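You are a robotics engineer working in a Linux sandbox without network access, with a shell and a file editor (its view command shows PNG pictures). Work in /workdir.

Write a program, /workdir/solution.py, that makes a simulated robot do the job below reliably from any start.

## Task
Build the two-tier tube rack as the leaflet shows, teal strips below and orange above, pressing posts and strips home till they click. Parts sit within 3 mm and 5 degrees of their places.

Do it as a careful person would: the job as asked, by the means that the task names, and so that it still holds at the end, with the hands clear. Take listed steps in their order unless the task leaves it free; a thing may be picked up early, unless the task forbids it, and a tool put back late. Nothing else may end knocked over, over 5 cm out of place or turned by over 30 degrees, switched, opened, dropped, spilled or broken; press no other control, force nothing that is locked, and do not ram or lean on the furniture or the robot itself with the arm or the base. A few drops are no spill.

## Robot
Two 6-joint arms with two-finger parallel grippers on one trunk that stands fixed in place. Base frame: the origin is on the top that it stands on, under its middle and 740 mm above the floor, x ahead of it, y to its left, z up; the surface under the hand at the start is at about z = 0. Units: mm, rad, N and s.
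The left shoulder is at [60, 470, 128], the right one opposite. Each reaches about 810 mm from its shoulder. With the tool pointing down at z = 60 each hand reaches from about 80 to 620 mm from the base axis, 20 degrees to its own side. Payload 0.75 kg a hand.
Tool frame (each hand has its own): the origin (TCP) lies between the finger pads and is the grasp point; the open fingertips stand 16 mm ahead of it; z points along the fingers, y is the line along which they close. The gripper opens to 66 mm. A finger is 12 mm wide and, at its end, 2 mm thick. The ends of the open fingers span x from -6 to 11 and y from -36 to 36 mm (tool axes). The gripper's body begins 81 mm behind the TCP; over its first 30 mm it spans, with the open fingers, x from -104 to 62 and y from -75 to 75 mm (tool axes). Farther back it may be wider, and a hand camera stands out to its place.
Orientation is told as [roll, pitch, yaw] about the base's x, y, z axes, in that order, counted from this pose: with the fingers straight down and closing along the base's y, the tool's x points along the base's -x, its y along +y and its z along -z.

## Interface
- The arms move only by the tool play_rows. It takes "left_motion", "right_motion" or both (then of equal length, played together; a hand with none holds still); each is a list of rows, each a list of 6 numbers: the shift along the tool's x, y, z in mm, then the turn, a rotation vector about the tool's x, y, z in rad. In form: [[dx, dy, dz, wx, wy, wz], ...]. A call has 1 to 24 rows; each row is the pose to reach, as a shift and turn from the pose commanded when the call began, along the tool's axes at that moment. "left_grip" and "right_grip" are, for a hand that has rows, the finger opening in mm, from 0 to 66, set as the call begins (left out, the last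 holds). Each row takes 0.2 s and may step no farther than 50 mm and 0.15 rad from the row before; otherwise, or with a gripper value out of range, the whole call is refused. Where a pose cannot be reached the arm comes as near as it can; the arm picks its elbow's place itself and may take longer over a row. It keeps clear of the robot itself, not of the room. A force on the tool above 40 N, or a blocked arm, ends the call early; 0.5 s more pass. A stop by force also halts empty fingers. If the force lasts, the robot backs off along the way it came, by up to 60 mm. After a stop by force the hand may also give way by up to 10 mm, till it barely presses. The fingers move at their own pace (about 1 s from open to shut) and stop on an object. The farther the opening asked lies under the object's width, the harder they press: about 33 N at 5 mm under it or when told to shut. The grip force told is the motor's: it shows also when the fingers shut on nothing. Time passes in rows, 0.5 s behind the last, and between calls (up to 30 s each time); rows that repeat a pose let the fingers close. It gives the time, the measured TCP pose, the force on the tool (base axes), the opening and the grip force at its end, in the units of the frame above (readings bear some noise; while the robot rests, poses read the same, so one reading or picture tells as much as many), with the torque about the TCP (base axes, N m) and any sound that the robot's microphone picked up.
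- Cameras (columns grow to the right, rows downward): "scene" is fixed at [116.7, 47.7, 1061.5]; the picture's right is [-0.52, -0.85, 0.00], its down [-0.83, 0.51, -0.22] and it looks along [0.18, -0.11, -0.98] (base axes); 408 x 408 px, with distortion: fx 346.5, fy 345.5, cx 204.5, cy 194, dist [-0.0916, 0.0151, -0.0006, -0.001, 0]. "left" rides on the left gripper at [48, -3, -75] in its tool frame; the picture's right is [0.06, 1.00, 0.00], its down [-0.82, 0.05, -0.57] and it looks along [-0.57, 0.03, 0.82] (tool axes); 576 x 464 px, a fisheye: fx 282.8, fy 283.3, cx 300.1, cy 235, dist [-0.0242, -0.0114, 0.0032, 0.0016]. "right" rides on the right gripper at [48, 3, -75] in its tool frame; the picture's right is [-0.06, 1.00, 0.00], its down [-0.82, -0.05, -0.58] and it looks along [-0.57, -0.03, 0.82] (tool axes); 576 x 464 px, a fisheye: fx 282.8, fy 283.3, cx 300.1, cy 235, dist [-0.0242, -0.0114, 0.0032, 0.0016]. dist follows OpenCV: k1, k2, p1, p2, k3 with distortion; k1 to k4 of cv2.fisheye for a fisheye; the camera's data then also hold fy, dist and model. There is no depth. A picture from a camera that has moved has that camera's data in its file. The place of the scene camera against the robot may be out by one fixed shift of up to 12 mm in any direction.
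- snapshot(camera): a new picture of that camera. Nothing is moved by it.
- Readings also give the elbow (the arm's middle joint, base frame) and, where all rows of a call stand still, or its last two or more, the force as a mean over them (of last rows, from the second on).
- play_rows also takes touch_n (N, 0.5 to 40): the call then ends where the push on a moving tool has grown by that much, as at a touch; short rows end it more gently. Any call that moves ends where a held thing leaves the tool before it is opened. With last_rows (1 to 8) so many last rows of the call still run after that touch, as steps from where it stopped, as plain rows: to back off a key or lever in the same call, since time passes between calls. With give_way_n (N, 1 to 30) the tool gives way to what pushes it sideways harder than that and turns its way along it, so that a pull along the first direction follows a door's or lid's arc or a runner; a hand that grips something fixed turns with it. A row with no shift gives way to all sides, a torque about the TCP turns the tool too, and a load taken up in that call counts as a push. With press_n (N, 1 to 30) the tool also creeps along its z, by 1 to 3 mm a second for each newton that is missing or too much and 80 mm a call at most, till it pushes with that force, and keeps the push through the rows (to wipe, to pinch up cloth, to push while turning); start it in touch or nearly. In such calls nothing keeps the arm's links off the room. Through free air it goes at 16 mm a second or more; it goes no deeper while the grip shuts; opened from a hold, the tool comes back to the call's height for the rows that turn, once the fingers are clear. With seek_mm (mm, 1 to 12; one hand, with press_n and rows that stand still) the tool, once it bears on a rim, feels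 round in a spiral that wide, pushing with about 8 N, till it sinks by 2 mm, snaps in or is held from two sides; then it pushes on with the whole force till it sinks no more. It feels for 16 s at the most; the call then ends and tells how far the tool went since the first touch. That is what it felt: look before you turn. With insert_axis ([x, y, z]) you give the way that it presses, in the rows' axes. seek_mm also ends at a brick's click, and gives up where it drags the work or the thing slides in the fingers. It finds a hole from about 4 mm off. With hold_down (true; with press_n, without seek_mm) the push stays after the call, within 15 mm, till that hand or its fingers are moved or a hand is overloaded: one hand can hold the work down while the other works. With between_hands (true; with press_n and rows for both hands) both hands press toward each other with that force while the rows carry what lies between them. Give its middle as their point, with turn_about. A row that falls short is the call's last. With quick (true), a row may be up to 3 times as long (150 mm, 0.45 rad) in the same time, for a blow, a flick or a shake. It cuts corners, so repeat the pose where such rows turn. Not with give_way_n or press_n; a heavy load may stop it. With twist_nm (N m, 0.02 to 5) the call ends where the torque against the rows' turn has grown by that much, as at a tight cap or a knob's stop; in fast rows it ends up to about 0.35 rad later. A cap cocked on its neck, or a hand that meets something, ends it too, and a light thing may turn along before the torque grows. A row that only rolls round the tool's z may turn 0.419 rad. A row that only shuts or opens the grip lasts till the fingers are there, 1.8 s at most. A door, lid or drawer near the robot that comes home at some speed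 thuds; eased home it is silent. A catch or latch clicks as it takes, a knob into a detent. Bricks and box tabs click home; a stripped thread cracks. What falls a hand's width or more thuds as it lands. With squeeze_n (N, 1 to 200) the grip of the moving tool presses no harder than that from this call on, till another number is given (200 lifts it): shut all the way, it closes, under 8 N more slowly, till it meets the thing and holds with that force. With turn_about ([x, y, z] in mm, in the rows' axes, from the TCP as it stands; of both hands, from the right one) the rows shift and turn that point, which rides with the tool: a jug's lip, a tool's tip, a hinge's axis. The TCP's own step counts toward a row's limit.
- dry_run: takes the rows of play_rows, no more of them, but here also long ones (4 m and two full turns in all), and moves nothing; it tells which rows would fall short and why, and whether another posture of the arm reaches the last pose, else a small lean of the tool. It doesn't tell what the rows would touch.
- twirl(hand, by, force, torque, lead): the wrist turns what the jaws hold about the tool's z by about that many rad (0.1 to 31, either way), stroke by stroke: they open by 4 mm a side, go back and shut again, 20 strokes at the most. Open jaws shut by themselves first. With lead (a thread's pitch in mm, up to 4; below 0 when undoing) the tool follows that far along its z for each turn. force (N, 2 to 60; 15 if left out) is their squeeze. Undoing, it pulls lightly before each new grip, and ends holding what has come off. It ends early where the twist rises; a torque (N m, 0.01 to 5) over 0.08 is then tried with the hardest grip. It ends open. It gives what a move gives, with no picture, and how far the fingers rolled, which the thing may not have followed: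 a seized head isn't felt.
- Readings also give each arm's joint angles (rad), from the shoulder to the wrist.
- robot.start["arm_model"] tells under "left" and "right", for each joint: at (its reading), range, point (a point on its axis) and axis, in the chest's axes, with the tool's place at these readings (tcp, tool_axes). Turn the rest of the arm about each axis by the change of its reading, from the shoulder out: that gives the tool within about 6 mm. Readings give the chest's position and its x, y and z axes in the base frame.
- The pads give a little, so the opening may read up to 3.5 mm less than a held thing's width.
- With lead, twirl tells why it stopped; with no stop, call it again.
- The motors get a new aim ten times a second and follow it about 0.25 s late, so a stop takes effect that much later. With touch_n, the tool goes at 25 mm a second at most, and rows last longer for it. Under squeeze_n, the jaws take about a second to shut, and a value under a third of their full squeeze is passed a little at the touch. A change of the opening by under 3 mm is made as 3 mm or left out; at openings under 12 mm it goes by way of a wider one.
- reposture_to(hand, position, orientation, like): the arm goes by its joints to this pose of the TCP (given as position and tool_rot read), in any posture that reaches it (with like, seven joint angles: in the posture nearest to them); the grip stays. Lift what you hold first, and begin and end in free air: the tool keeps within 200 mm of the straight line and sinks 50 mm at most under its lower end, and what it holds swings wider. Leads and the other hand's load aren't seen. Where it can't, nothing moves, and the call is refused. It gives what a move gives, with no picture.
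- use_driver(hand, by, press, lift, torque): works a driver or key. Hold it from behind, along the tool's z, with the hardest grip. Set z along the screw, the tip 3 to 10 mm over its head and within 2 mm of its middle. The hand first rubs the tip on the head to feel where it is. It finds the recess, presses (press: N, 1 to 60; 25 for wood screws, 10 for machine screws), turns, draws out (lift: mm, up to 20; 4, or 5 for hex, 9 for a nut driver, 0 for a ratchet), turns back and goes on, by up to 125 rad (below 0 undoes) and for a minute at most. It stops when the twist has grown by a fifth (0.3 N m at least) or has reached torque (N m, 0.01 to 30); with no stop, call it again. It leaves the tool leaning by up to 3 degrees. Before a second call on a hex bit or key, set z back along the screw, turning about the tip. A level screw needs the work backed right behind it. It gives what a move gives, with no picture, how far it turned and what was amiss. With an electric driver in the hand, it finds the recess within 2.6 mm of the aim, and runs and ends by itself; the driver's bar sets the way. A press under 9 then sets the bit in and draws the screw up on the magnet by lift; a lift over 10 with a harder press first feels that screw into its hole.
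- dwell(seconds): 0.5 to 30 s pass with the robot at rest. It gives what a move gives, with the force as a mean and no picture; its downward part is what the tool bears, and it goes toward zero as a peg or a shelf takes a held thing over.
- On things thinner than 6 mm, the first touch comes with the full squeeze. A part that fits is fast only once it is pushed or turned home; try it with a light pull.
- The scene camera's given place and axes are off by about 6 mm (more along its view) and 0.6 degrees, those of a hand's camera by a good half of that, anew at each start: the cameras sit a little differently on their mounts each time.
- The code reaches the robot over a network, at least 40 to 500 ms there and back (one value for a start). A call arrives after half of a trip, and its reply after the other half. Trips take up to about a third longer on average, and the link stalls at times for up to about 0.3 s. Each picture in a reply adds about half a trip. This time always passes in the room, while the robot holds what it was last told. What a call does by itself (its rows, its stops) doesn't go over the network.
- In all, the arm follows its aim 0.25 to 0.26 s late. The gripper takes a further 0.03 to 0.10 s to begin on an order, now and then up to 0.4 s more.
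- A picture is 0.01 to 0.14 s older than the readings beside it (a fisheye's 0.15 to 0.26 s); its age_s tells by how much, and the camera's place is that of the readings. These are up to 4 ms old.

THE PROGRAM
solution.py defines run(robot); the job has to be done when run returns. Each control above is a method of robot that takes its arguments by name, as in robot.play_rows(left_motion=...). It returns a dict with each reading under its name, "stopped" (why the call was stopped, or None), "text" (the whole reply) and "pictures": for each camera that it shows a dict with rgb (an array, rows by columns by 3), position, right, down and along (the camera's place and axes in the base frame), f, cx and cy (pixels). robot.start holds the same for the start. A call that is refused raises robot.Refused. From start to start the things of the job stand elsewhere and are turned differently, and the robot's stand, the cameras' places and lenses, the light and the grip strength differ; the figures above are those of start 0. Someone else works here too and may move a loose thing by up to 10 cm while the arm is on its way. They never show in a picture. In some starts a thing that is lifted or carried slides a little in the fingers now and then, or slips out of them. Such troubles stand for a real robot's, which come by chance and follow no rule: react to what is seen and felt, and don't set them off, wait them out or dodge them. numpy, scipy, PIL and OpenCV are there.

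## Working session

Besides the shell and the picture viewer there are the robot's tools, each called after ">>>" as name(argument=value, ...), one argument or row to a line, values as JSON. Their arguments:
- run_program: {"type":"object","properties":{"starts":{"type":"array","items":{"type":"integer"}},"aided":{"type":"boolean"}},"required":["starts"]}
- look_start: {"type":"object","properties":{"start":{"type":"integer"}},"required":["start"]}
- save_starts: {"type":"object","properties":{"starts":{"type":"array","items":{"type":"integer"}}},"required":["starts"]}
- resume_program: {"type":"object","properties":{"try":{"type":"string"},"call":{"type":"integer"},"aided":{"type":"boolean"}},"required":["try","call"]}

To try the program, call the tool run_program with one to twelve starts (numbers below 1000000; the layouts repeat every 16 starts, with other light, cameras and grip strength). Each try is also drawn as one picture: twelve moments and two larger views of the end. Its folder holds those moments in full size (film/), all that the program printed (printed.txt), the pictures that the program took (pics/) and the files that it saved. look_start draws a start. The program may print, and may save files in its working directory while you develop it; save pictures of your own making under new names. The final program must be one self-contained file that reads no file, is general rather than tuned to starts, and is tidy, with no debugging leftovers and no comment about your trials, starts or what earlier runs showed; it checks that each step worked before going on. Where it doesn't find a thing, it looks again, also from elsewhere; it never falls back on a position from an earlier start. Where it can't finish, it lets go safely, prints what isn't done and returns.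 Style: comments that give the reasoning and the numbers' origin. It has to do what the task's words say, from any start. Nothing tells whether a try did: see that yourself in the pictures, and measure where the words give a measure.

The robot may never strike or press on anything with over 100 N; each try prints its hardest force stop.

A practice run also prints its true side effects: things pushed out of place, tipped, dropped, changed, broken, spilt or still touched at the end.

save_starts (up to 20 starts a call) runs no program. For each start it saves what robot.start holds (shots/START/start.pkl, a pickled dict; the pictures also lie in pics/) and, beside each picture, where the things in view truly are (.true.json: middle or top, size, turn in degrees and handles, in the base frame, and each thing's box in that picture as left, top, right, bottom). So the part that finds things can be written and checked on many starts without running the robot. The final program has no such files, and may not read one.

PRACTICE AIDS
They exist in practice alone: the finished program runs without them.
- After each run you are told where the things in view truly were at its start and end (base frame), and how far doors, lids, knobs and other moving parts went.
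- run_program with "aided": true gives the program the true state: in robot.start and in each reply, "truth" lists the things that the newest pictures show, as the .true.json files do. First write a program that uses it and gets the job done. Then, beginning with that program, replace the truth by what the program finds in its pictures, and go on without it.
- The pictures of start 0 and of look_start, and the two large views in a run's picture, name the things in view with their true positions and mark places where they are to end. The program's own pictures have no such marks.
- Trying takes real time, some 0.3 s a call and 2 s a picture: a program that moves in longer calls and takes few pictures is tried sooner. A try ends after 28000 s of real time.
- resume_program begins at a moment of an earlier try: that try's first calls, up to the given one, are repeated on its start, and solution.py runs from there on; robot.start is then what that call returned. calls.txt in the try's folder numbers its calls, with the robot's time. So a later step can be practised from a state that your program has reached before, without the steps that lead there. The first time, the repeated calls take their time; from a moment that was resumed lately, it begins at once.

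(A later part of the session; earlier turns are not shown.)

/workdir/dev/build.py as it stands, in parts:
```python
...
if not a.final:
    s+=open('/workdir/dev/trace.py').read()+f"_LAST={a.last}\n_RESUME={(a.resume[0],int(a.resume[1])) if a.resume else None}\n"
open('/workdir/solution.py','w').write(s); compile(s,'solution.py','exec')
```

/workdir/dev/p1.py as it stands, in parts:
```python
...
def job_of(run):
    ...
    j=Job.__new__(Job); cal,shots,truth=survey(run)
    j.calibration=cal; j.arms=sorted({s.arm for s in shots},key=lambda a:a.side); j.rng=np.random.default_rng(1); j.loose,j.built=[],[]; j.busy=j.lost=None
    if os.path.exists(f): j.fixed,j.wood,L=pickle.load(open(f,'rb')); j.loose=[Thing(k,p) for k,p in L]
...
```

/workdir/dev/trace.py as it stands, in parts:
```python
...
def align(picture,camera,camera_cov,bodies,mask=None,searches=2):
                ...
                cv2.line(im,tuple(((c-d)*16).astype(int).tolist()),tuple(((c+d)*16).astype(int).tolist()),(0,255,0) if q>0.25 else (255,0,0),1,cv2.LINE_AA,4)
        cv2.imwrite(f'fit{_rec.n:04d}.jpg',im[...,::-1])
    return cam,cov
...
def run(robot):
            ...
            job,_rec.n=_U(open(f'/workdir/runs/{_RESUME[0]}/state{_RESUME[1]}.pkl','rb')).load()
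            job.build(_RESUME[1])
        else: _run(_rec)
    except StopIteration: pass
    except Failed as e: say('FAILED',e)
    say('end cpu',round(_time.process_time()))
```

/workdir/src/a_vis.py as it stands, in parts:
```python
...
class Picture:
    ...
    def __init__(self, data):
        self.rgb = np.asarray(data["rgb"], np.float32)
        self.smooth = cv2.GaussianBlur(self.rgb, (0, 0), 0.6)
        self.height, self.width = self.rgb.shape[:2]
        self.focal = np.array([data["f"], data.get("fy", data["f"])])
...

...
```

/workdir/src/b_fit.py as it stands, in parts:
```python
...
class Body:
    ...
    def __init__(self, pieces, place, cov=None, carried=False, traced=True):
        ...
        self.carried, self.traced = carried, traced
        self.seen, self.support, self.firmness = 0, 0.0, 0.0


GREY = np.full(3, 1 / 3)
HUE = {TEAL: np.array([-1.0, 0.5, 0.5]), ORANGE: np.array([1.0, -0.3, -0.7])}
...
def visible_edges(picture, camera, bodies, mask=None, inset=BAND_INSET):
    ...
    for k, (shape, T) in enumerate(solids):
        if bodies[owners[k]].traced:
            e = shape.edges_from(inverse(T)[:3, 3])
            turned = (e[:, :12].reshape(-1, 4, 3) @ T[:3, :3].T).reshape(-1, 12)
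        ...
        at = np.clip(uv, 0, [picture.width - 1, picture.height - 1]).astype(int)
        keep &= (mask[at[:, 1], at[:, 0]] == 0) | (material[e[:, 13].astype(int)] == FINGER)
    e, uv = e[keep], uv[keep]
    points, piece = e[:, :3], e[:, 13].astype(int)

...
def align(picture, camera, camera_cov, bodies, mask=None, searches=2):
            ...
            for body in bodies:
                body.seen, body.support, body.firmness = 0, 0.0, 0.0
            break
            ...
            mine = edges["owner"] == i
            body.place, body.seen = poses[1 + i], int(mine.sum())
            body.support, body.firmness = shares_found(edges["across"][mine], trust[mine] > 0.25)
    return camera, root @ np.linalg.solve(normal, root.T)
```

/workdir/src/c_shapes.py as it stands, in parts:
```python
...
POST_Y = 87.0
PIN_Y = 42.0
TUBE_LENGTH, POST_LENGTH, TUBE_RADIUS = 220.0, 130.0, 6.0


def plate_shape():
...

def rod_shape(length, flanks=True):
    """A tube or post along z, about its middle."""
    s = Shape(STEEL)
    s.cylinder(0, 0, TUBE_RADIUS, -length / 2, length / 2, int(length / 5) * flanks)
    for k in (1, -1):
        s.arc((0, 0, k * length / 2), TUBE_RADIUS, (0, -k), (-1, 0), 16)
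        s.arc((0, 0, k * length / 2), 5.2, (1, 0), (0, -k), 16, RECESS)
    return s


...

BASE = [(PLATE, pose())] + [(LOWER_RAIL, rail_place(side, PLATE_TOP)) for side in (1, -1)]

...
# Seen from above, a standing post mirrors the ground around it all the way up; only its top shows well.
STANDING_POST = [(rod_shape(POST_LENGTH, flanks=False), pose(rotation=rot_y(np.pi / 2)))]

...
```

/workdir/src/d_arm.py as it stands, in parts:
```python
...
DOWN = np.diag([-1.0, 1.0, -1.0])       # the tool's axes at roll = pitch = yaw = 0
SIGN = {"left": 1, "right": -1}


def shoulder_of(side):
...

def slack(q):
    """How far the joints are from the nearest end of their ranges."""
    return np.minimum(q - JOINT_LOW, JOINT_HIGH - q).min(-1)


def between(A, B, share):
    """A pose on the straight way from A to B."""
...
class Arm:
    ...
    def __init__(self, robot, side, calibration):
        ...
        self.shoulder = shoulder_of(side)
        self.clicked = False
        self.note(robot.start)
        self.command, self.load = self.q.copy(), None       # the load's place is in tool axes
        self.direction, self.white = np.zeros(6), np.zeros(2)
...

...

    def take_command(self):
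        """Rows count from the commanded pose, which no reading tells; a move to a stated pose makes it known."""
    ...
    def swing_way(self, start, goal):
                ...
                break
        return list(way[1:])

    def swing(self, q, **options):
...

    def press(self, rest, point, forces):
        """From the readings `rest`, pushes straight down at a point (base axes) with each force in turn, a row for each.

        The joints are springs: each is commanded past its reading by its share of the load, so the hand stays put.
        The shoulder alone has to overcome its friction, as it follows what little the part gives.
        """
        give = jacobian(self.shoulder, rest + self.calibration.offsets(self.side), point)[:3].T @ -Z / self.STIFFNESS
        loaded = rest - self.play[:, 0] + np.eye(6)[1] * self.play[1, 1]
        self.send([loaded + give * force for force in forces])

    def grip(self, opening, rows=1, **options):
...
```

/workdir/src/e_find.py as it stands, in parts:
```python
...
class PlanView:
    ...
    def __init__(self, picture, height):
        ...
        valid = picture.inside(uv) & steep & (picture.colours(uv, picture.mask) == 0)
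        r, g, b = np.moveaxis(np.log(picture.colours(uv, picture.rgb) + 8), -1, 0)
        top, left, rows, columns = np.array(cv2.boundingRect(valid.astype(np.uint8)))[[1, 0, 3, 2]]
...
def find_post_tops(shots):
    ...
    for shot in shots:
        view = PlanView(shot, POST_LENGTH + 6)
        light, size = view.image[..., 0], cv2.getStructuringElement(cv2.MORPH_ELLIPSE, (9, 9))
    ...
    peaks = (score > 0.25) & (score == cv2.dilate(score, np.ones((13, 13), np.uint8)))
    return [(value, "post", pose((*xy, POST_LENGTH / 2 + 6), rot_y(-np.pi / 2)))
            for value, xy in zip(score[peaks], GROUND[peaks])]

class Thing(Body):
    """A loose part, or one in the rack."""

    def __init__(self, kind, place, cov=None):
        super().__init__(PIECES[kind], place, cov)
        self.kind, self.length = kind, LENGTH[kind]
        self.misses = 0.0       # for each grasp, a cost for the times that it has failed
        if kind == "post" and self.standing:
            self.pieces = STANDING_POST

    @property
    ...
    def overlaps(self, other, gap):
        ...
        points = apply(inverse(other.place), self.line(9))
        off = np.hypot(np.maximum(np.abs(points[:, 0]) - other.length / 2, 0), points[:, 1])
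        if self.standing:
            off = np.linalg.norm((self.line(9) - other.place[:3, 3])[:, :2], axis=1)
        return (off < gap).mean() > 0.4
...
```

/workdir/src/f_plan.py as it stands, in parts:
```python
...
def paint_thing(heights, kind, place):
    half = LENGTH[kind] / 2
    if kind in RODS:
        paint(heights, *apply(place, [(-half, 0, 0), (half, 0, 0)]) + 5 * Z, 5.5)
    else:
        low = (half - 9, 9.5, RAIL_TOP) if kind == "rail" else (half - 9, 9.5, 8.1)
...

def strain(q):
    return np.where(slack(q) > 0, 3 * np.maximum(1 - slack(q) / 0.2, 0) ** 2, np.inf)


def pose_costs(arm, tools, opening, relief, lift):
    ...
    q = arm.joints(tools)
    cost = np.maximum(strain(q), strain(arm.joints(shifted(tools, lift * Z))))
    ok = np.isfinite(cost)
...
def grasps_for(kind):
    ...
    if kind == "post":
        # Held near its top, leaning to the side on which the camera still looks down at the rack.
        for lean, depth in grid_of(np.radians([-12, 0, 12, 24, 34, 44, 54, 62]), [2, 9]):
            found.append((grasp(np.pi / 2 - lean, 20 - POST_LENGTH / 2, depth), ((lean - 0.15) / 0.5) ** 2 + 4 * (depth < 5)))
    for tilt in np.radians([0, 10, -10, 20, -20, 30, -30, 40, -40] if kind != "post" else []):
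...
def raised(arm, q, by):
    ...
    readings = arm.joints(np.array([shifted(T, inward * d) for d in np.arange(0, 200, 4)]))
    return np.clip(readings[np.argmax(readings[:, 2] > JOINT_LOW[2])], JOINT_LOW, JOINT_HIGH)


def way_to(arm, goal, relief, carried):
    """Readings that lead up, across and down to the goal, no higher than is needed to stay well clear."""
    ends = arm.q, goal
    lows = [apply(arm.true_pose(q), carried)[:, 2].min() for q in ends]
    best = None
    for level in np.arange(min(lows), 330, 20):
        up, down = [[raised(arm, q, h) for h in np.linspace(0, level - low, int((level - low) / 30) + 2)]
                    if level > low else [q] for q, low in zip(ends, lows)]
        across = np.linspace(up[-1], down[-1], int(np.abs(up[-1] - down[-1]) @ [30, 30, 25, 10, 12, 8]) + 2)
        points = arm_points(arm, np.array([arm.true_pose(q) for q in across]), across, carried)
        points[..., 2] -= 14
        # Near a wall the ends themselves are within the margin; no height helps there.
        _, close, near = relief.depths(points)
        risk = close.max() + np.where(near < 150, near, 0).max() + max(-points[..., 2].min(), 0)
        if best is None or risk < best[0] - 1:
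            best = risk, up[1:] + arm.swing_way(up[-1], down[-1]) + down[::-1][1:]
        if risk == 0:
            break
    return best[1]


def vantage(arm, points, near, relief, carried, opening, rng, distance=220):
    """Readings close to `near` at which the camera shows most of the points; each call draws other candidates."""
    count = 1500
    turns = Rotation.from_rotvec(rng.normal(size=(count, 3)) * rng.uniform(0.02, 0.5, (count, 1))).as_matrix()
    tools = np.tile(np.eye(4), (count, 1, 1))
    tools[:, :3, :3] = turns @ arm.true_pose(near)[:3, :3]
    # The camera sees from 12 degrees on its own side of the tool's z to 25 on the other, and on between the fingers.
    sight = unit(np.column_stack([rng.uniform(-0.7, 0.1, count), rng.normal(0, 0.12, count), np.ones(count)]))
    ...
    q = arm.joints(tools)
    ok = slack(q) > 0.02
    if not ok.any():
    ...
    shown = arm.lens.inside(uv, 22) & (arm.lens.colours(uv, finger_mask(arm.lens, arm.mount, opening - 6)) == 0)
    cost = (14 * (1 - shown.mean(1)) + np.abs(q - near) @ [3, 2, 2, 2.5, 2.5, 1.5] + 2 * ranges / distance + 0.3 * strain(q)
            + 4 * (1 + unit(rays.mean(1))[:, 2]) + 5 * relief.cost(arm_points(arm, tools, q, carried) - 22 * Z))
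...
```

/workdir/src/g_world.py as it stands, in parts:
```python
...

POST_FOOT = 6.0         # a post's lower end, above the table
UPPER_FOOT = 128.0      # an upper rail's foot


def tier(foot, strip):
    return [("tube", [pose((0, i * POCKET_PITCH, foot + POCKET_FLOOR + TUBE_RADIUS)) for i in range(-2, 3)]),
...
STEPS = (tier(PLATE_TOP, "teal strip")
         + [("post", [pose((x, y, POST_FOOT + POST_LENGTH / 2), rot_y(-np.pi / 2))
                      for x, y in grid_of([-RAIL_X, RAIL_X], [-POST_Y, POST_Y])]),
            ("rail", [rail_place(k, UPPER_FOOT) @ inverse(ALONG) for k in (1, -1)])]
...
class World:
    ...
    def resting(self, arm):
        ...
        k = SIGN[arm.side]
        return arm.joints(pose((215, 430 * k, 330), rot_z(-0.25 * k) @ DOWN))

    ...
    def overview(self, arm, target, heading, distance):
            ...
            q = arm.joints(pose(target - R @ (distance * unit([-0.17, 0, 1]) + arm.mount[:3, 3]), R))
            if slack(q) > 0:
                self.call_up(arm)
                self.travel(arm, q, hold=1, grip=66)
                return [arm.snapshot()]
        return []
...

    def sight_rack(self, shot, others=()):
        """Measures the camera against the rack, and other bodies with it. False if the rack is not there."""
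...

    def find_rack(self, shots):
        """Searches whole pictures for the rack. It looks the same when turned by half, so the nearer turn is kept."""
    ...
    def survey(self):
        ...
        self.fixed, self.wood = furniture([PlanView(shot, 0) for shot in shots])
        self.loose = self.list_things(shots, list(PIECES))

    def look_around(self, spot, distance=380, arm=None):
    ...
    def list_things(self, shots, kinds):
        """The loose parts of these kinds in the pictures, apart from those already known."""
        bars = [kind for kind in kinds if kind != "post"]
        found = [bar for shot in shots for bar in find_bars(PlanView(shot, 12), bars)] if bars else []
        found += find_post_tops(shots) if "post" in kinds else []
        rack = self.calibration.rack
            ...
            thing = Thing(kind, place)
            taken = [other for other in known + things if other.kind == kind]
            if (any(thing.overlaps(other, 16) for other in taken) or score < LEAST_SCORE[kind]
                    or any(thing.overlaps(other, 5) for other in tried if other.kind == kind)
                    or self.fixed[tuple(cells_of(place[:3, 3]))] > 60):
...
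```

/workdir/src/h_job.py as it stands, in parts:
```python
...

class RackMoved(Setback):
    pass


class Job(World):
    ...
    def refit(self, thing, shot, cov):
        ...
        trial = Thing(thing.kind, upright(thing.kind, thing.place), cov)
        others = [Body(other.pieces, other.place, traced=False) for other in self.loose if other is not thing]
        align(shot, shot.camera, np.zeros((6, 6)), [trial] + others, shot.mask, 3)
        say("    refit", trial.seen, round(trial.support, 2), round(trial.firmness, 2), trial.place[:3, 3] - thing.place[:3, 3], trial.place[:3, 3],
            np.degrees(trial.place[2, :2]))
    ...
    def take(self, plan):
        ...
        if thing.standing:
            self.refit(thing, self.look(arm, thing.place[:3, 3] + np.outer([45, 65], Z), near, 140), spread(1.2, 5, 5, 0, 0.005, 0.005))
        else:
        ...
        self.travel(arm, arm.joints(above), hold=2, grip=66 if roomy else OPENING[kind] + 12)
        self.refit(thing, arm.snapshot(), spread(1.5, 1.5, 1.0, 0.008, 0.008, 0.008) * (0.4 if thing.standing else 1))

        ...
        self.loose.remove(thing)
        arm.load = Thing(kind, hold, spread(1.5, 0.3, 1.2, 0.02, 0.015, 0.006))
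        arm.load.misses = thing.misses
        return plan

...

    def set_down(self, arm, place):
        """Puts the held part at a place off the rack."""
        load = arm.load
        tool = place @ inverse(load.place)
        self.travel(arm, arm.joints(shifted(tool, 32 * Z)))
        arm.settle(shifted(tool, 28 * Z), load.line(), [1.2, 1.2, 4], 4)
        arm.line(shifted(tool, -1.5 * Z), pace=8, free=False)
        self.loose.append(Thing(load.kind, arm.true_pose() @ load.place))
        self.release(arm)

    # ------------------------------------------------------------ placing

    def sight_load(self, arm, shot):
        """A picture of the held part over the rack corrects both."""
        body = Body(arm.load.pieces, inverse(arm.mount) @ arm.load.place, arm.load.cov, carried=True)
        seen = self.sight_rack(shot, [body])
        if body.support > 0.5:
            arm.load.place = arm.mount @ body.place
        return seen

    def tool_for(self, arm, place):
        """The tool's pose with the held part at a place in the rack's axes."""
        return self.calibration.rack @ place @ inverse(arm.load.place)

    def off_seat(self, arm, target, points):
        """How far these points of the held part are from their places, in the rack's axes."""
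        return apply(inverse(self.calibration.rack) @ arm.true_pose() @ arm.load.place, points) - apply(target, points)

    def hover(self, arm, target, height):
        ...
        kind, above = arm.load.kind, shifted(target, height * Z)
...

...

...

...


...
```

```bash
cd /workdir; cp -r src src_v1; python3 - <<'E'
import re
def sub(f,a,b,n=1):
    s=open('src/'+f).read(); assert s.count(a)>=1,(f,a); 
    if n==1: assert s.count(a)==1,(f,a,s.count(a))
    open('src/'+f,'w').write(s.replace(a,b))
# ---- fit
sub('b_fit.py','''        keep &= (mask[at[:, 1], at[:, 0]] == 0) | (material[e[:, 13].astype(int)] == FINGER)
''','''        # The camera looks in between the fingers, so they cannot hide the ends of a rod that they hold.
        held = np.array([bodies[i].carried and m in (STEEL, FINGER) for i, m in zip(owners, material)])
        keep &= (mask[at[:, 1], at[:, 0]] == 0) | (held[e[:, 13].astype(int)] & (e[:, 12] != BAND))
''')
sub('b_fit.py','''        self.seen, self.support, self.firmness = 0, 0.0, 0.0


GREY''','''        self.seen = self.support = self.firmness = self.evidence = 0


GREY''')
sub('b_fit.py','body.seen, body.support, body.firmness = 0, 0.0, 0.0','body.seen = body.support = body.firmness = body.evidence = 0')
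sub('b_fit.py','''            body.place, body.seen = poses[1 + i], int(mine.sum())
''','''            body.place, body.seen, body.evidence = poses[1 + i], int(mine.sum()), trust[mine] @ edges["worth"][mine]
''')
sub('b_fit.py','''        if bodies[owners[k]].traced:
            e = shape''','''        if bodies[owners[k]].traced and len(shape.edges):
            e = shape''')
# ---- shapes
sub('c_shapes.py','''def rod_shape(length, flanks=True):
    """A tube or post along z, about its middle."""
    s = Shape(STEEL)
    s.cylinder(0, 0, TUBE_RADIUS, -length / 2, length / 2, int(length / 5) * flanks)
    for k in (1, -1):
        s.arc((0, 0, k * length / 2), TUBE_RADIUS, (0, -k), (-1, 0), 16)
        s.arc((0, 0, k * length / 2), 5.2, (1, 0), (0, -k), 16, RECESS)
''','''def rod_shape(length, top_only=False):
    """A tube or post along z, about its middle."""
    s = Shape(STEEL)
    s.cylinder(0, 0, TUBE_RADIUS, -length / 2, length / 2, 0 if top_only else int(length / 5))
    for k in (1,) if top_only else (1, -1):
        s.arc((0, 0, k * length / 2), TUBE_RADIUS, (0, -k), (-1, 0), 16)
        s.arc((0, 0, k * length / 2), 5.35, (1, 0), (0, -k), 16, RECESS)
''')
sub('c_shapes.py','rod_shape(POST_LENGTH, flanks=False)','rod_shape(POST_LENGTH, top_only=True)')
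# ---- arm
sub('d_arm.py','''def slack(q):
    """How far the joints are from the nearest end of their ranges."""
    return np.minimum(q - JOINT_LOW, JOINT_HIGH - q).min(-1)


''','')
sub('d_arm.py','''        self.clicked = False
        self.note(robot.start)''','''        self.clicked = False
        self.wall = 110.0 if side == "right" else np.inf    # from the shoulder; the survey measures it
        self.note(robot.start)''')
sub('d_arm.py','''    def take_command(self):''','''    def elbow_room(self, q):
        """A folded arm's upper link, 100 mm wide, sticks out backward: it nears the wall as the waist turns inward."""
        lean, inward = q[..., 1] - ARM_KINK, -SIGN[self.side] * q[..., 0]
        return self.wall - (20 * np.cos(lean) - 300 * np.sin(lean)) * np.sin(inward) - 50 * np.abs(np.cos(inward))

    def off_wall(self, q):
        """The upper link brought forward till it is clear of the wall; the hand keeps its direction and rises."""
        while self.elbow_room(q) < 0 and q[1] < ARM_KINK:
            q = q + [0, 0.01, -0.01, 0, 0, 0]
        return q

    def slack(self, q):
        """How far the joints are from the nearest end of their ranges, or from the wall, in rad."""
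        return np.minimum(np.minimum(q - JOINT_LOW, JOINT_HIGH - q).min(-1), self.elbow_room(q) / 100)

    def take_command(self):''')
sub('d_arm.py','        return list(way[1:])\n','        return [self.off_wall(q) for q in way[1:]]\n')
sub('d_arm.py','''    def press(self, rest, point, forces):
        """From the readings `rest`, pushes straight down at a point (base axes) with each force in turn, a row for each.

        The joints are springs: each is commanded past its reading by its share of the load, so the hand stays put.
        The shoulder alone has to overcome its friction, as it follows what little the part gives.
        """
        give = jacobian(self.shoulder, rest + self.calibration.offsets(self.side), point)[:3].T @ -Z / self.STIFFNESS
        loaded = rest - self.play[:, 0] + np.eye(6)[1] * self.play[1, 1]
        self.send([loaded + give * force for force in forces])
''','''    def poised(self, q):
        """The command that leaves the joints at these readings, the shoulder just about to move down."""
        return q - self.play[:, 0] + SHOULDER * self.play[1, 1]

    def rates(self, point, q=None):
        """How a point (base axes) that the tool carries moves with each joint."""
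        return jacobian(self.shoulder, (self.q if q is None else q) + self.calibration.offsets(self.side), point)[:3]

    def sink(self, point, most):
        """Lowers a point (base axes) till it meets something, by `most` mm at the most.

        The shoulder moves alone: were the other joints driven too, they would push the hand aside once it is
        stopped. A step is about 3 mm, and a touch ends with a push of 3 to 8 N.
        """
        rest, drop = self.q, -self.rates(point)[2]
        for count in range(1, int(most / drop[1] / SINK_STEP) + 2):
            before = self.q
            self.send([self.poised(rest) + SHOULDER * SINK_STEP * count] * 2)
            say("        sink", round(drop @ (self.q - before), 1), round(drop[1] * SINK_STEP, 1), self.force[2])
            # The first step may be spent on taking up the friction.
            if count > 1 and drop @ (self.q - before) < 0.4 * drop[1] * SINK_STEP or self.clicked:
                return

    def press(self, rest, point, forces):
        """From the readings `rest`, pushes straight down at a point (base axes) with each force in turn, a row for each.

        The joints are springs: each is commanded past its reading by its share of the load, so the hand stays put.
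        """
        self.send([self.poised(rest) - force * self.rates(point, rest)[2] / self.STIFFNESS for force in forces])
''')
sub('d_arm.py','''SIGN = {"left": 1, "right": -1}
''','''SIGN = {"left": 1, "right": -1}
SHOULDER, SINK_STEP = np.eye(6)[1], 0.0065
''')
# ---- plan
sub('f_plan.py','''    if kind in RODS:
        paint(heights, *apply(place, [(-half, 0, 0), (half, 0, 0)]) + 5 * Z, 5.5)
''','''    if abs(place[2, 0]) > 0.8:
        top = apply(place, np.sign(place[2, 0]) * half * X)
        paint(heights, top, top, 7)
    elif kind in RODS:
        paint(heights, *apply(place, [(-half, 0, 0), (half, 0, 0)]) + 5 * Z, 5.5)
''')
sub('f_plan.py','''def strain(q):
    return np.where(slack(q) > 0, 3 * np.maximum(1 - slack(q) / 0.2, 0) ** 2, np.inf)
''','''def strain(arm, q):
    slack = arm.slack(q)
    return np.where(slack > 0, 3 * np.maximum(1 - slack / 0.2, 0) ** 2, np.inf)
''')
sub('f_plan.py','np.maximum(strain(q), strain(arm.joints(shifted(tools, lift * Z))))','np.maximum(strain(arm, q), strain(arm, arm.joints(shifted(tools, lift * Z))))')
sub('f_plan.py','    return np.clip(readings[np.argmax(readings[:, 2] > JOINT_LOW[2])], JOINT_LOW, JOINT_HIGH)','    return arm.off_wall(np.clip(readings[np.argmax(readings[:, 2] > JOINT_LOW[2])], JOINT_LOW, JOINT_HIGH))')
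s=open('src/f_plan.py').read()
a=s.index('def way_to'); b=s.index('def vantage')
s=s[:a]+'''def way_to(arm, goal, relief, carried):
    """Readings that lead up, across and down to the goal, no higher than is needed to stay well clear."""
    def swept(way):
        return arm_points(arm, np.array([arm.true_pose(q) for q in way]), np.array(way), carried)

    ends = arm.q, goal
    lows = swept(ends)[..., 2].min(1)
    # A longer way also keeps above any lying part (34 mm), for it may have been moved.
    floor = 44 if np.linalg.norm(step_to(*map(arm.true_pose, ends))[:3]) > 120 else 14
    best = None
    for level in np.arange(min(lows), 330, 20):
        up, down = [[raised(arm, q, h) for h in np.linspace(0, level - low, int((level - low) / 30) + 2)]
                    if level > low else [q] for q, low in zip(ends, lows)]
        count = int(np.abs(up[-1] - down[-1]) @ [30, 30, 25, 10, 12, 8]) + 2
        points = swept([arm.off_wall(q) for q in np.linspace(up[-1], down[-1], count)])
        # Near a wall the ends themselves are within the margin; no height helps there.
        _, close, near = relief.depths(points - 14 * Z)
        risk = (close.max() + np.where(near < 150, near, 0).max() + max(floor - points[..., 2].min(), 0)
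                + relief.depths(swept(up + down))[0].max())
        if best is None or risk < best[0] - 1:
            # The arm trails its command, so it is given a row's time to reach each corner.
            best = risk, up[1:] + up[1:][-1:] + arm.swing_way(up[-1], down[-1]) + down[1:][-1:] + down[-2::-1]
        if risk == 0:
            break
    return best[1]


'''+s[b:]
open('src/f_plan.py','w').write(s)
sub('f_plan.py','ok = slack(q) > 0.02','ok = arm.slack(q) > 0.02')
sub('f_plan.py','0.3 * strain(q)','0.3 * strain(arm, q)')
sub('f_plan.py','''        # Held near its top, leaning to the side on which the camera still looks down at the rack.
        for lean, depth in grid_of(np.radians([-12, 0, 12, 24, 34, 44, 54, 62]), [2, 9]):
''','''        # Held near its top, leaning to the side on which the camera still looks down at the rack. At about
        # 29 degrees the camera would look along the post and not see its lower end.
        for lean, depth in grid_of(np.radians([-12, 0, 10, 18, 39, 46, 54, 62]), [2, 9]):
''')
# ---- world
sub('g_world.py','UPPER_FOOT = 128.0 ','UPPER_FOOT = 118.0 ')
sub('g_world.py','''            if slack(q) > 0:
                self.call_up(arm)
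                self.travel(arm, q, hold=1, grip=66)
''','''            if arm.slack(q) > 0:
                self.call_up(arm)
                self.travel(arm, q, hold=1, grip=None if arm.load else 66)
''')
sub('g_world.py','''        self.loose = self.list_things(shots, list(PIECES))
''','''        beside = GROUND[(self.fixed > 500) & (np.abs(GROUND[..., 0] - 250) < 100)][:, 1]
        self.arms[1].wall = shoulder_of("right")[1] - beside.max(initial=GROUND[0, 0, 1])
        self.loose = self.list_things(shots, list(PIECES))
''')
s=open('src/g_world.py').read()
a=s.index('    def sight_rack'); b=s.index('    def find_rack')
s=s[:a]+'''    def sight_rack(self, shot, others=(), least=50):
        """Measures the camera against the rack, and other bodies with it. False if the rack is not there."""
        arm, bodies = shot.arm, self.rack_bodies() + list(others)
        if arm.load:
            bodies.append(Body(arm.load.pieces, inverse(arm.mount) @ arm.load.place, carried=True, traced=False))
        shot.locate()
        camera, cov = align(shot, shot.camera, self.calibration.camera_cov(arm, shot.q, True), bodies, shot.mask, 3)
        say("    rack", bodies[0].seen, round(bodies[0].support, 2), round(bodies[0].firmness, 2), step_to(shot.camera, camera)[:3])
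        if bodies[0].seen < least or bodies[0].support < 0.45 or bodies[0].firmness < 0.3:
            return False
        self.calibration.learn(arm, shot.q, camera, cov[:6, :6])
        shot.locate()
        return True

'''+s[b:]
open('src/g_world.py','w').write(s)
E
grep -n "fitted" src/*.py dev/*.py | head
```

```text
src/d_arm.py:133:        """Takes over a camera pose (against the rack) that was fitted with camera_cov as its prior."""
```

```bash
cd /workdir; python3 - <<'E'
def sub(f,a,b):
    s=open('src/'+f).read(); assert s.count(a)==1,(f,a,s.count(a))
    open('src/'+f,'w').write(s.replace(a,b))
def between(f,a,b,new):
    s=open('src/'+f).read(); i=s.index(a); k=s.index(b,i) if b else len(s)
    open('src/'+f,'w').write(s[:i]+new+s[k:])
sub('g_world.py','''POST_FOOT = 6.0         # a post's lower end, above the table
UPPER_FOOT = 118.0      # an upper rail's foot


''','')
sub('c_shapes.py','''PIN_Y = 42.0
''','''PIN_Y = 42.0
POST_FOOT = 6.0         # a post's lower end, in its socket and in the wooden block alike
UPPER_FOOT = 118.0      # an upper rail's foot
''')
sub('e_find.py','''    def __init__(self, kind, place, cov=None):
        super().__init__(PIECES[kind], place, cov)
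        self.kind, self.length = kind, LENGTH[kind]
        self.misses = 0.0       # for each grasp, a cost for the times that it has failed
        if kind == "post" and self.standing:
            self.pieces = STANDING_POST
''','''    def __init__(self, kind, place, cov=None, held=False):
        super().__init__(PIECES[kind], place, cov)
        self.kind, self.length = kind, LENGTH[kind]
        self.misses = 0.0       # for each grasp, a cost for the times that it has failed
        if kind == "post" and self.standing and not held:
            self.pieces, self.place = STANDING_POST, standing_at(*place[:2, 3])
''')
sub('e_find.py','''    return [(value, "post", pose((*xy, POST_LENGTH / 2 + 6), rot_y(-np.pi / 2)))
            for value, xy in zip(score[peaks], GROUND[peaks])]''','''    return [(value, "post", standing_at(*xy)) for value, xy in zip(score[peaks], GROUND[peaks])]''')
sub('e_find.py','PlanView(shot, POST_LENGTH + 6)','PlanView(shot, POST_FOOT + POST_LENGTH)')
sub('e_find.py','"""A loose part, or one in the rack."""','"""A loose part, one in the rack (placed in the rack\'s axes), or a held one (in the tool\'s)."""')
sub('c_shapes.py','''BASE = [(PLATE''','''def standing_at(x, y):
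    """The place of an upright post."""
    return pose((x, y, POST_FOOT + POST_LENGTH / 2), rot_y(-np.pi / 2))


BASE = [(PLATE''')
sub('g_world.py','''[("post", [pose((x, y, POST_FOOT + POST_LENGTH / 2), rot_y(-np.pi / 2))
                      for x, y in grid_of([-RAIL_X, RAIL_X], [-POST_Y, POST_Y])]),''','''[("post", [standing_at(*xy) for xy in grid_of([-RAIL_X, RAIL_X], [-POST_Y, POST_Y])]),''')
sub('g_world.py','''    def sight_rack(self, shot''','''    def scenery(self, without=None):
        """The rack and the loose parts, as bodies that only hide a part or lie behind it."""
        return [Body(body.pieces, body.place, traced=False) for body in self.rack_bodies() + self.loose if body is not without]

    def sight_rack(self, shot''')
sub('g_world.py','pose((215, 430 * k, 330), rot_z(-0.25 * k) @ DOWN)','pose((215, 440 * k, 330), rot_z(-0.2 * k) @ DOWN)')

f='h_job.py'
sub(f,'''class RackMoved(Setback):
    pass
''','''def hold_doubt(hold, shifts, turns):
    """The covariance of a held part's pose, from shifts and from turns about the pads: each one sigma, in tool axes."""
    lever = hold[:3, 3] - [3.3, 0, 10]
    steps = [np.r_[shift, 0, 0, 0] for shift in shifts] + [np.r_[np.cross(turn, lever), turn] for turn in turns]
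    steps = np.array(steps) @ np.kron(np.eye(2), hold[:3, :3])
    return steps.T @ steps
''')
sub(f,'''        others = [Body(other.pieces, other.place, traced=False) for other in self.loose if other is not thing]
        align(shot, shot.camera, np.zeros((6, 6)), [trial] + others, shot.mask, 3)
''','''        align(shot, shot.camera, np.zeros((6, 6)), [trial] + self.scenery(thing), shot.mask, 3)
''')
sub(f,'''spread(1.2, 5, 5, 0, 0.005, 0.005))''','''spread(1.2, 5, 5, 0, 0, 0))''')
sub(f,'''spread(1.5, 1.5, 1.0, 0.008, 0.008, 0.008) * (0.4 if thing.standing else 1))''','''spread(1.2, 1.5, 1.5, 0, 0, 0) if thing.standing else spread(1.5, 1.5, 1, 0.008, 0.008, 0.008))''')
sub(f,'''        arm.load = Thing(kind, hold, spread(1.5, 0.3, 1.2, 0.02, 0.015, 0.006))
''','''        doubt = hold_doubt(hold, np.diag([1.4, 0.3, 1.3]), [0.02 * along, 0.015 * Y, 0.006 * np.cross(along, Y)])
        arm.load = Thing(kind, hold, doubt, held=True)
''')
between(f,'    def set_down','    def tool_for','''    def set_down(self, arm, place):
        """Puts the held part at a place off the rack."""
        load = arm.load
        self.travel(arm, arm.joints(shifted(place @ inverse(load.place), 32 * Z)), hold=1)
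        self.sight_load(arm, arm.snapshot())
        tool = place @ inverse(load.place)
        arm.settle(shifted(tool, 28 * Z), load.line(), [1.2, 1.2, 4], 4)
        arm.line(shifted(tool, 4 * Z), pace=8, free=False)
        arm.sink(place[:3, 3], 9)
        self.loose.append(Thing(load.kind, upright(load.kind, arm.true_pose() @ load.place)))
        self.loose[-1].misses = load.misses
        self.release(arm)

    # ------------------------------------------------------------ placing

    def sight_load(self, arm, shot):
        """Fits the held part. It may have slid, mostly downward, and turned between the pads; so a wide search
        is made as well, and counts if it explains clearly more edges."""
        load, down = arm.load, -arm.true_pose()[2, :3] * [1, 0, 1]
        creep = hold_doubt(load.place, [0.2 * X, 0.2 * Z], [0.003 * Y])
        slide = hold_doubt(load.place, [5 * down, 4 * X, 2 * Z], [0.06 * Y])
        fits = [Body(load.pieces, inverse(arm.mount) @ load.place, load.cov + more, carried=True) for more in (creep, slide)]
        for body in fits:
            body.cov = align(shot, shot.camera, np.zeros((6, 6)), [body] + self.scenery(), shot.mask, 3)[1][6:12, 6:12]
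        slid = fits[1].support > 0.5 and fits[1].evidence > 1.1 * fits[0].evidence + 3
        say("    load", "SLID" * int(slid), *[(b.seen, round(b.support, 2), round(b.evidence), step_to(load.place, arm.mount @ b.place) * [1, 1, 1, 57, 57, 57]) for b in fits])
        load.place, load.cov = arm.mount @ fits[int(slid)].place, fits[int(slid)].cov

    def sight_both(self, arm):
        """A close picture of the held part over its seat. The hand hides most of the rack, but the rest is near."""
        shot = arm.snapshot()
        self.sight_rack(shot, least=20)
        self.sight_load(arm, shot)

''')
between(f,'    def hover','    def build','''    def hover(self, arm, target, height):
        """A wide look at the rack, for it may have been moved, and then a close one from over the seat."""
        kind, above = arm.load.kind, shifted(target, height * Z)
        top = 30 if kind == "post" else target[2, 3]
        marks = grid_of([-RAIL_X, RAIL_X], np.linspace(-POST_Y, POST_Y, 5), [top])
        for attempt, doubt in enumerate((2, 8, 2, 8)):
            if attempt == 2:
                self.relocate_rack()
            self.calibration.loosen_rack((doubt, doubt, doubt / 130))
            shot = self.look(arm, apply(self.calibration.rack, marks), arm.joints(self.tool_for(arm, above)), 200)
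            if self.sight_rack(shot):
                break
        else:
            raise Setback("the rack does not show from over the seat")
        self.sight_load(arm, shot)
        if min(arm.slack(arm.joints(self.tool_for(arm, place))) for place in (target, above)) < -0.08:
            raise Setback("the seat is out of reach with the part held like this")
        if kind not in RODS:    # these would hide the very rail that they are to meet: step aside, towards the arm
            above = shifted(above, 28 * X * np.sign(apply(inverse(self.calibration.rack), arm.shoulder)[0] - target[0, 3]))
        self.travel(arm, arm.joints(self.tool_for(arm, above)), hold=1)
        self.sight_both(arm)

    def push_on(self, arm, target):
        """Tries the part on its pins, socket or posts in a spiral of light touches, and presses it home once it sinks."""
        kind, entry = arm.load.kind, ENTRY[arm.load.kind]
        keys = np.outer([1] if kind == "post" else [1, -1], KEY[kind] * X)
        self.hover(arm, target, entry + 16)
        point = apply(self.calibration.rack @ target, keys).mean(0)
        # The shoulder lowers the part along an arc, which is to pass through the aim where the part enters.
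        arc = arm.rates(point + entry * Z)[:, 1]
        arm.clicked = False
        for offset in SPIRAL * SEARCH_PITCH[kind]:
            def over():
                return shifted(self.tool_for(arm, shifted(target, offset + (entry - 1) * Z)), 6 * arc / arc[2])

            arm.line(over(), pace=12, hold=1)
            self.sight_both(arm)
            arm.settle(over(), apply(arm.load.place, keys), [0.8, 0.8, 2.5], 5)
            say("    over", offset, *self.off_seat(arm, target, keys))
            arm.sink(point, entry + 14)
            height = self.off_seat(arm, target, keys)[:, 2].mean()
            say("      down", *self.off_seat(arm, target, keys), arm.force)
            # On the rim, a part is as high as its entry; with one end only on a pin or post, half as high.
            if height < (0.7 if "strip" in kind else 0.45) * entry and self.press_home(arm, target, keys):
                return True
            self.lift(arm, max(entry + 5 - self.off_seat(arm, target, keys)[:, 2].min(), 4))
            self.calibration.loosen_rack((0.7, 0.7, 0.005))
            arm.load.cov = arm.load.cov + hold_doubt(arm.load.place, [0.5 * Z], [0.015 * Y])
        return False

    def press_home(self, arm, target, keys):
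        """Presses harder till it clicks; push fits take up to 30 N. A rail has no click, and only has to be down."""
        clicks = arm.load.kind != "rail"
        rest, point = arm.q, apply(self.calibration.rack @ target, keys).mean(0)
        for force in range(8, 37 if clicks else 17, 4):
            arm.press(rest, point, [force - 2, force, force])
            off = self.off_seat(arm, target, keys).mean(0)
            say("      press", force, *self.off_seat(arm, target, keys), arm.force, arm.clicked)
            if arm.clicked or np.linalg.norm(arm.force) > 33 or np.abs(off).max() > 10:     # the last: it gives way
                break
        arm.press(rest, point, np.linspace(force, 0, 4)[1:])
        say("      eased", *self.off_seat(arm, target, keys), arm.force, arm.clicked, arm.opening)
        return arm.clicked if clicks else abs(off[2]) < 4.5

    def lay_tube(self, arm, target):
        """A tube has under 1 mm to spare at each end. So one end is dipped into its pocket and slid to the back wall."""
        self.hover(arm, target, 28)

        def dipped(k, angle, out, up):
            end = target[:3, 3] + k * TUBE_LENGTH / 2 * X
            return self.tool_for(arm, pose(end + k * out * X + up * Z, rot_y(k * angle)) @ pose(-end) @ target)

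        # First the end that the camera sees, if the arm allows.
        seen = -np.sign((target @ inverse(arm.load.place))[0, 0])
        first = max((seen, -seen), key=lambda k: min(arm.slack(arm.joints(dipped(k, 0.08, 0, 18))), 0.03))
        ends, pads = np.outer([1, -1], TUBE_LENGTH / 2 * X), -(arm.load.place[:3, 3] @ arm.load.place[:3, 0]) * X
        for k in (first, -first):
            arm.line(dipped(k, 0.08, -6, 18), hold=1)
            arm.settle(dipped(k, 0.08, -6, 18), arm.load.line(), [2, 1.8, 4], 3)
            for place in (dipped(k, 0.08, -6, 2.5), dipped(k, 0.08, 3, 2.5), dipped(k, 0.0, 2.5, 2)):
                arm.line(place, pace=5, free=False)
                say("    tube", k, *self.off_seat(arm, target, ends), arm.force)
            arm.sink(apply(self.calibration.rack @ target, pads), 10)
            say("    tube down", round(self.off_seat(arm, target, pads)[2], 1), pads[0].round(), *self.off_seat(arm, target, ends), arm.force)
            # With an end on top of a wall, its middle would stay 6.5 mm too high.
            if self.off_seat(arm, target, pads)[2] < 4:
                return True
            self.lift(arm, 18)
        return False

    def inspect(self, arm, kind, seat):
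        """Looks at a part that has no click to vouch for it. An end that has missed lies 13 mm or more too high."""
        for _ in range(2):
            self.calibration.loosen_rack((2, 2, 0.015))
            rack = self.calibration.rack
            part = Thing(kind, rack @ seat, spread(2, 2, 5, 0.02, 0.05, 0.02))
            shot = self.look(arm, part.line(5))
            self.sight_rack(shot, [part])
            off = apply(inverse(rack), part.line()) - Thing(kind, seat).line()
            say("    check", part.seen, round(part.support, 2), *off)
            if off[:, 2].max() < 7.5 and part.support > 0.4:
                return
        self.loose.append(part)
        raise Setback(f"a {kind} is not in its seat")

    def deliver(self, plan):
        arm, kind = plan.arm, plan.thing.kind
        target = inverse(self.calibration.rack) @ plan.target
        for _ in range(2):
            if (self.lay_tube if kind == "tube" else self.push_on)(arm, target):
                self.release(arm)
                if kind in ("tube", "rail"):
                    self.inspect(arm, kind, plan.seat)
                return
            self.lift(arm, 25)
        raise Setback(f"a {kind} does not go in")

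    # ------------------------------------------------------------ step by step

    def recover(self):
        """Gets the hands free, and what they hold back to where it was taken."""
        for arm in sorted(self.arms, key=lambda arm: arm is not self.busy):
            if arm.load and arm.opening < 5:
                self.lost, arm.load = (arm.true_pose() @ arm.load.place)[:3, 3], None
            if arm is self.busy:
                self.lift(arm)
            if arm.load:
                self.call_up(arm)
                self.set_down(arm, arm.load.source)

    def fill(self, kind, seats):
        """One step of the leaflet."""
        seats, trouble = list(seats), None
        for _ in range(2 * len(seats) + 8):
            try:
                if trouble:
                    self.recover()
                    trouble = None
                self.search(kind, len(seats))
                plan = self.take(self.choose(kind, seats))
                self.lift(plan.arm)
                if plan.seat is None:
                    self.set_down(plan.arm, plan.target)
                    continue
                self.deliver(plan)
                self.built.append(Thing(kind, plan.seat))
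                seats = [seat for seat in seats if seat is not plan.seat]
                if not seats:
                    return
            except Setback as setback:
                say("SETBACK", setback)
                trouble = setback
        raise Failed(f"a {kind} could not be put in ({trouble})")

''')
sub(f,'        arm.load.misses = thing.misses\n','        arm.load.misses, arm.load.source = thing.misses, plan.source\n')
between(f,'    def build',None,'''    def build(self, first=0):
        for number, (kind, seats) in list(enumerate(STEPS))[first:]:
            self.checkpoint(number)
            self.fill(kind, seats)
        self.checkpoint(len(STEPS))

    def checkpoint(self, number):
        pass

    def withdraw(self):
        """Leaves the hands empty and clear of everything."""
        for _ in range(3):
            try:
                if any(arm.load for arm in self.arms):
                    self.recover()
                if self.busy:
                    self.travel(self.busy, self.resting(self.busy), grip=66)
                return
            except Setback as setback:
                print(f"Held up while withdrawing: {setback}.")

    def missing(self):
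        counts = {kind: COUNT[kind] - sum(part.kind == kind for part in self.built) for kind in COUNT}
        return ", ".join(f"{count} x {kind}" for kind, count in counts.items() if count)


def run(robot):
    job = Job(robot)
    try:
        job.survey()
        job.build()
        print("The rack is built.")
    except (Failed, Setback, robot.Refused) as reason:
        say("FAILED", reason)
        print(f"Not done: {reason}. Not built in: {job.missing()}.")
    job.withdraw()
''')
sub('e_find.py','''        self.misses = 0.0       # for each grasp, a cost for the times that it has failed
''','''        self.misses = 0.0       # for each grasp, a cost for the times that it has failed
        self.source = None      # where a held part was taken from
''')
E
grep -n "slack" src/*.py | grep -v "arm.slack\|def slack"; sed -i 's/j.arms=sorted({s.arm for s in shots},key=lambda a:a.side);/j.arms=sorted({s.arm for s in shots},key=lambda a:a.side); j.arms[1].wall=212 if int(run[-2:])%16 in (6,15) else 112;/' dev/p1.py; python3 dev/p1.py 32 17 18 19 20 21 22 25 26 29 30 31
```

```text
src/f_plan.py:111:    return np.where(slack > 0, 3 * np.maximum(1 - slack / 0.2, 0) ** 2, np.inf)
0 tu:r0 l0 r3 l3 l4 | te:r2 r4 | po:r3/54 r1/18 r0/18 r0/10 | ra:l0 r7 | tu:l0 r1 r3 r4 r31 | or:l0 r12R r4 8
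1 tu:r5 l0 l1 r3 l4 | te:l0 r0 | po:r4/54 r1/39 r0/10 r0/10 | ra:r0 l0 | tu:l1 l1 r3 r4 r7 | or:r0 l2 3
2 tu:r0 r2 l5 l3 l3 | te:r0 l0 | po:r3/54 r1/39 r0/10 r0/10 | ra:l0 r0 | tu:l1 l2 l1 r4 r17 | or:l0 r0 5
3 tu:l0 l5 r1 l2 r3 | te:r0 l1 | po:r3/54 r1/39 r0/10 r0/10 | ra:r0 l0 | tu:r1 l2 r3 r3 l5 | or:r0 l0 3
4 tu:l0 r0 l3 r4 r3 | te:r0 l0 | po:r2/46 r0/18 r0/10 r0/10 | ra:r0 l0 | tu:l1 l1 l2 r4 r5 | or:l0 r0 4
5 tu:l2 r0 r2 l3 l3 | te:r0 l1 | po:r3/54 r1/39 r0/10 r0/10 | ra:r0 l0 | tu:r1 l2 r3 l3 r4 | or:r0 l0 3
6 tu:r2 r0 r3 r3 r3 | te:l1 r27 | po:l2/39 l0/18 r0/10 r0/10 | ra:r0 l2 | tu:r2 l3 l4 r5 l5 | or:l2 r3 4
9 tu:l0 r0 r3 l3 l3 | te:l2 r2 | po:r0/18 l0/10 r0/10 r0/10 | ra:l0 r2 | tu:l1 r1 r3 l3 r9 | or:r0 l4 5
10 tu:r2 r0 r1 r3 r3 | te:r0 l0 | po:r1/39 r0/18 r0/10 r0/10 | ra:l0 r1 | tu:l1 l1 l3 l3 l4 | or:r0 l1 4
13 tu:l0 r0 l3 r4 r3 | te:l0 r2 | po:r2/46 r1/18 r0/18 r0/10 | ra:l0 r7R r3 | tu:r1 l2 r4 l4 l4 | or:l1 r5 3
14 tu:l3 l0 l1 r3 l3 | te:r0 l0 | po:r3/54 r1/39 r0/10 r0/10 | ra:r0 l0 | tu:r1 r3 r4 r18 l24 | or:l0 r30 9
15 tu:r2 r0 r1 r3 r3 | te:r0 l2 | po:r1/39 r0/10 r0/10 r0/10 | ra:l0 r0 | tu:l3 r3 l4 l5 r8 | or:r0 l1 3/workdir/dev/p1.py:20: RuntimeWarning: invalid value encountered in arccos
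  lean=np.degrees(np.arccos(-(p.target@p.grasp)[2,2]))
```

```bash
cd /workdir; python3 - <<'E'
def sub(f,a,b):
    s=open('src/'+f).read(); assert s.count(a)==1,(f,a,s.count(a))
    open('src/'+f,'w').write(s.replace(a,b))
sub('e_find.py','''        off = np.hypot(np.maximum(np.abs(points[:, 0]) - other.length / 2, 0), points[:, 1])
''','''        off = np.hypot(np.maximum(np.abs(points[:, 0]) - other.length / 2, 0),
                       np.hypot(points[:, 1], points[:, 2] * other.standing))
''')
sub('g_world.py','''        bars = [kind for kind in kinds if kind != "post"]
        found = [bar for shot in shots for bar in find_bars(PlanView(shot, 12), bars)] if bars else []
''','''        bars = [kind for kind in kinds if kind != "post" or len(kinds) == 1]     # a post lies only after a fall
        found = [bar for shot in shots for bar in find_bars(PlanView(shot, 12), bars)]
''')
sub('g_world.py','''            taken = [other for other in known + things if other.kind == kind]
''','''            taken = [other for other in known + things
                     if other.kind == kind or other.kind == "tube" and kind == "post" and not thing.standing]
''')
sub('a_vis.py','''        self.rgb = np.asarray(data["rgb"], np.float32)
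        self.smooth = cv2.GaussianBlur(self.rgb, (0, 0), 0.6)
''','''        self.rgb = np.asarray(data["rgb"], np.uint8)
        self.smooth = cv2.GaussianBlur(self.rgb.astype(np.float32), (0, 0), 0.6)
''')
sub('e_find.py','np.log(picture.colours(uv, picture.rgb) + 8)','np.log(picture.colours(uv, picture.rgb.astype(np.float32)) + 8)')
s=open('dev/trace.py').read()
s=s.replace("say('end cpu',round(_time.process_time()))","import resource; say('end cpu',round(_time.process_time()),'MB',resource.getrusage(resource.RUSAGE_SELF).ru_maxrss//1000)")
s=s.replace("cv2.imwrite(f'fit{_rec.n:04d}.jpg',im[...,::-1])","_k=[0]\n        while _os.path.exists(f'fit{_rec.n:04d}_{_k[0]}.jpg'): _k[0]+=1\n        cv2.imwrite(f'fit{_rec.n:04d}_{_k[0]}.jpg',im[...,::-1],[cv2.IMWRITE_JPEG_QUALITY,88])")
s=s.replace("""            job.build(_RESUME[1])
""","""            job.build(_RESUME[1]); job.withdraw()
""")
s=s.replace("    except Failed as e: say('FAILED',e)\n","    except Failed as e: say('FAILED',e)\n    except Exception:\n        import traceback; say('CRASH',traceback.format_exc()); raise\n")
open('dev/trace.py','w').write(s)
E
python3 dev/build.py; df -h /workdir | tail -1; du -sh runs; free -m
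```

```text
/dev/vda        252G  2.6G   79G   4% /
1.1G	runs
               total        used        free      shared  buff/cache   available
Mem:            3984         365        3420          13         422        3619
Swap:              0           0           0
```

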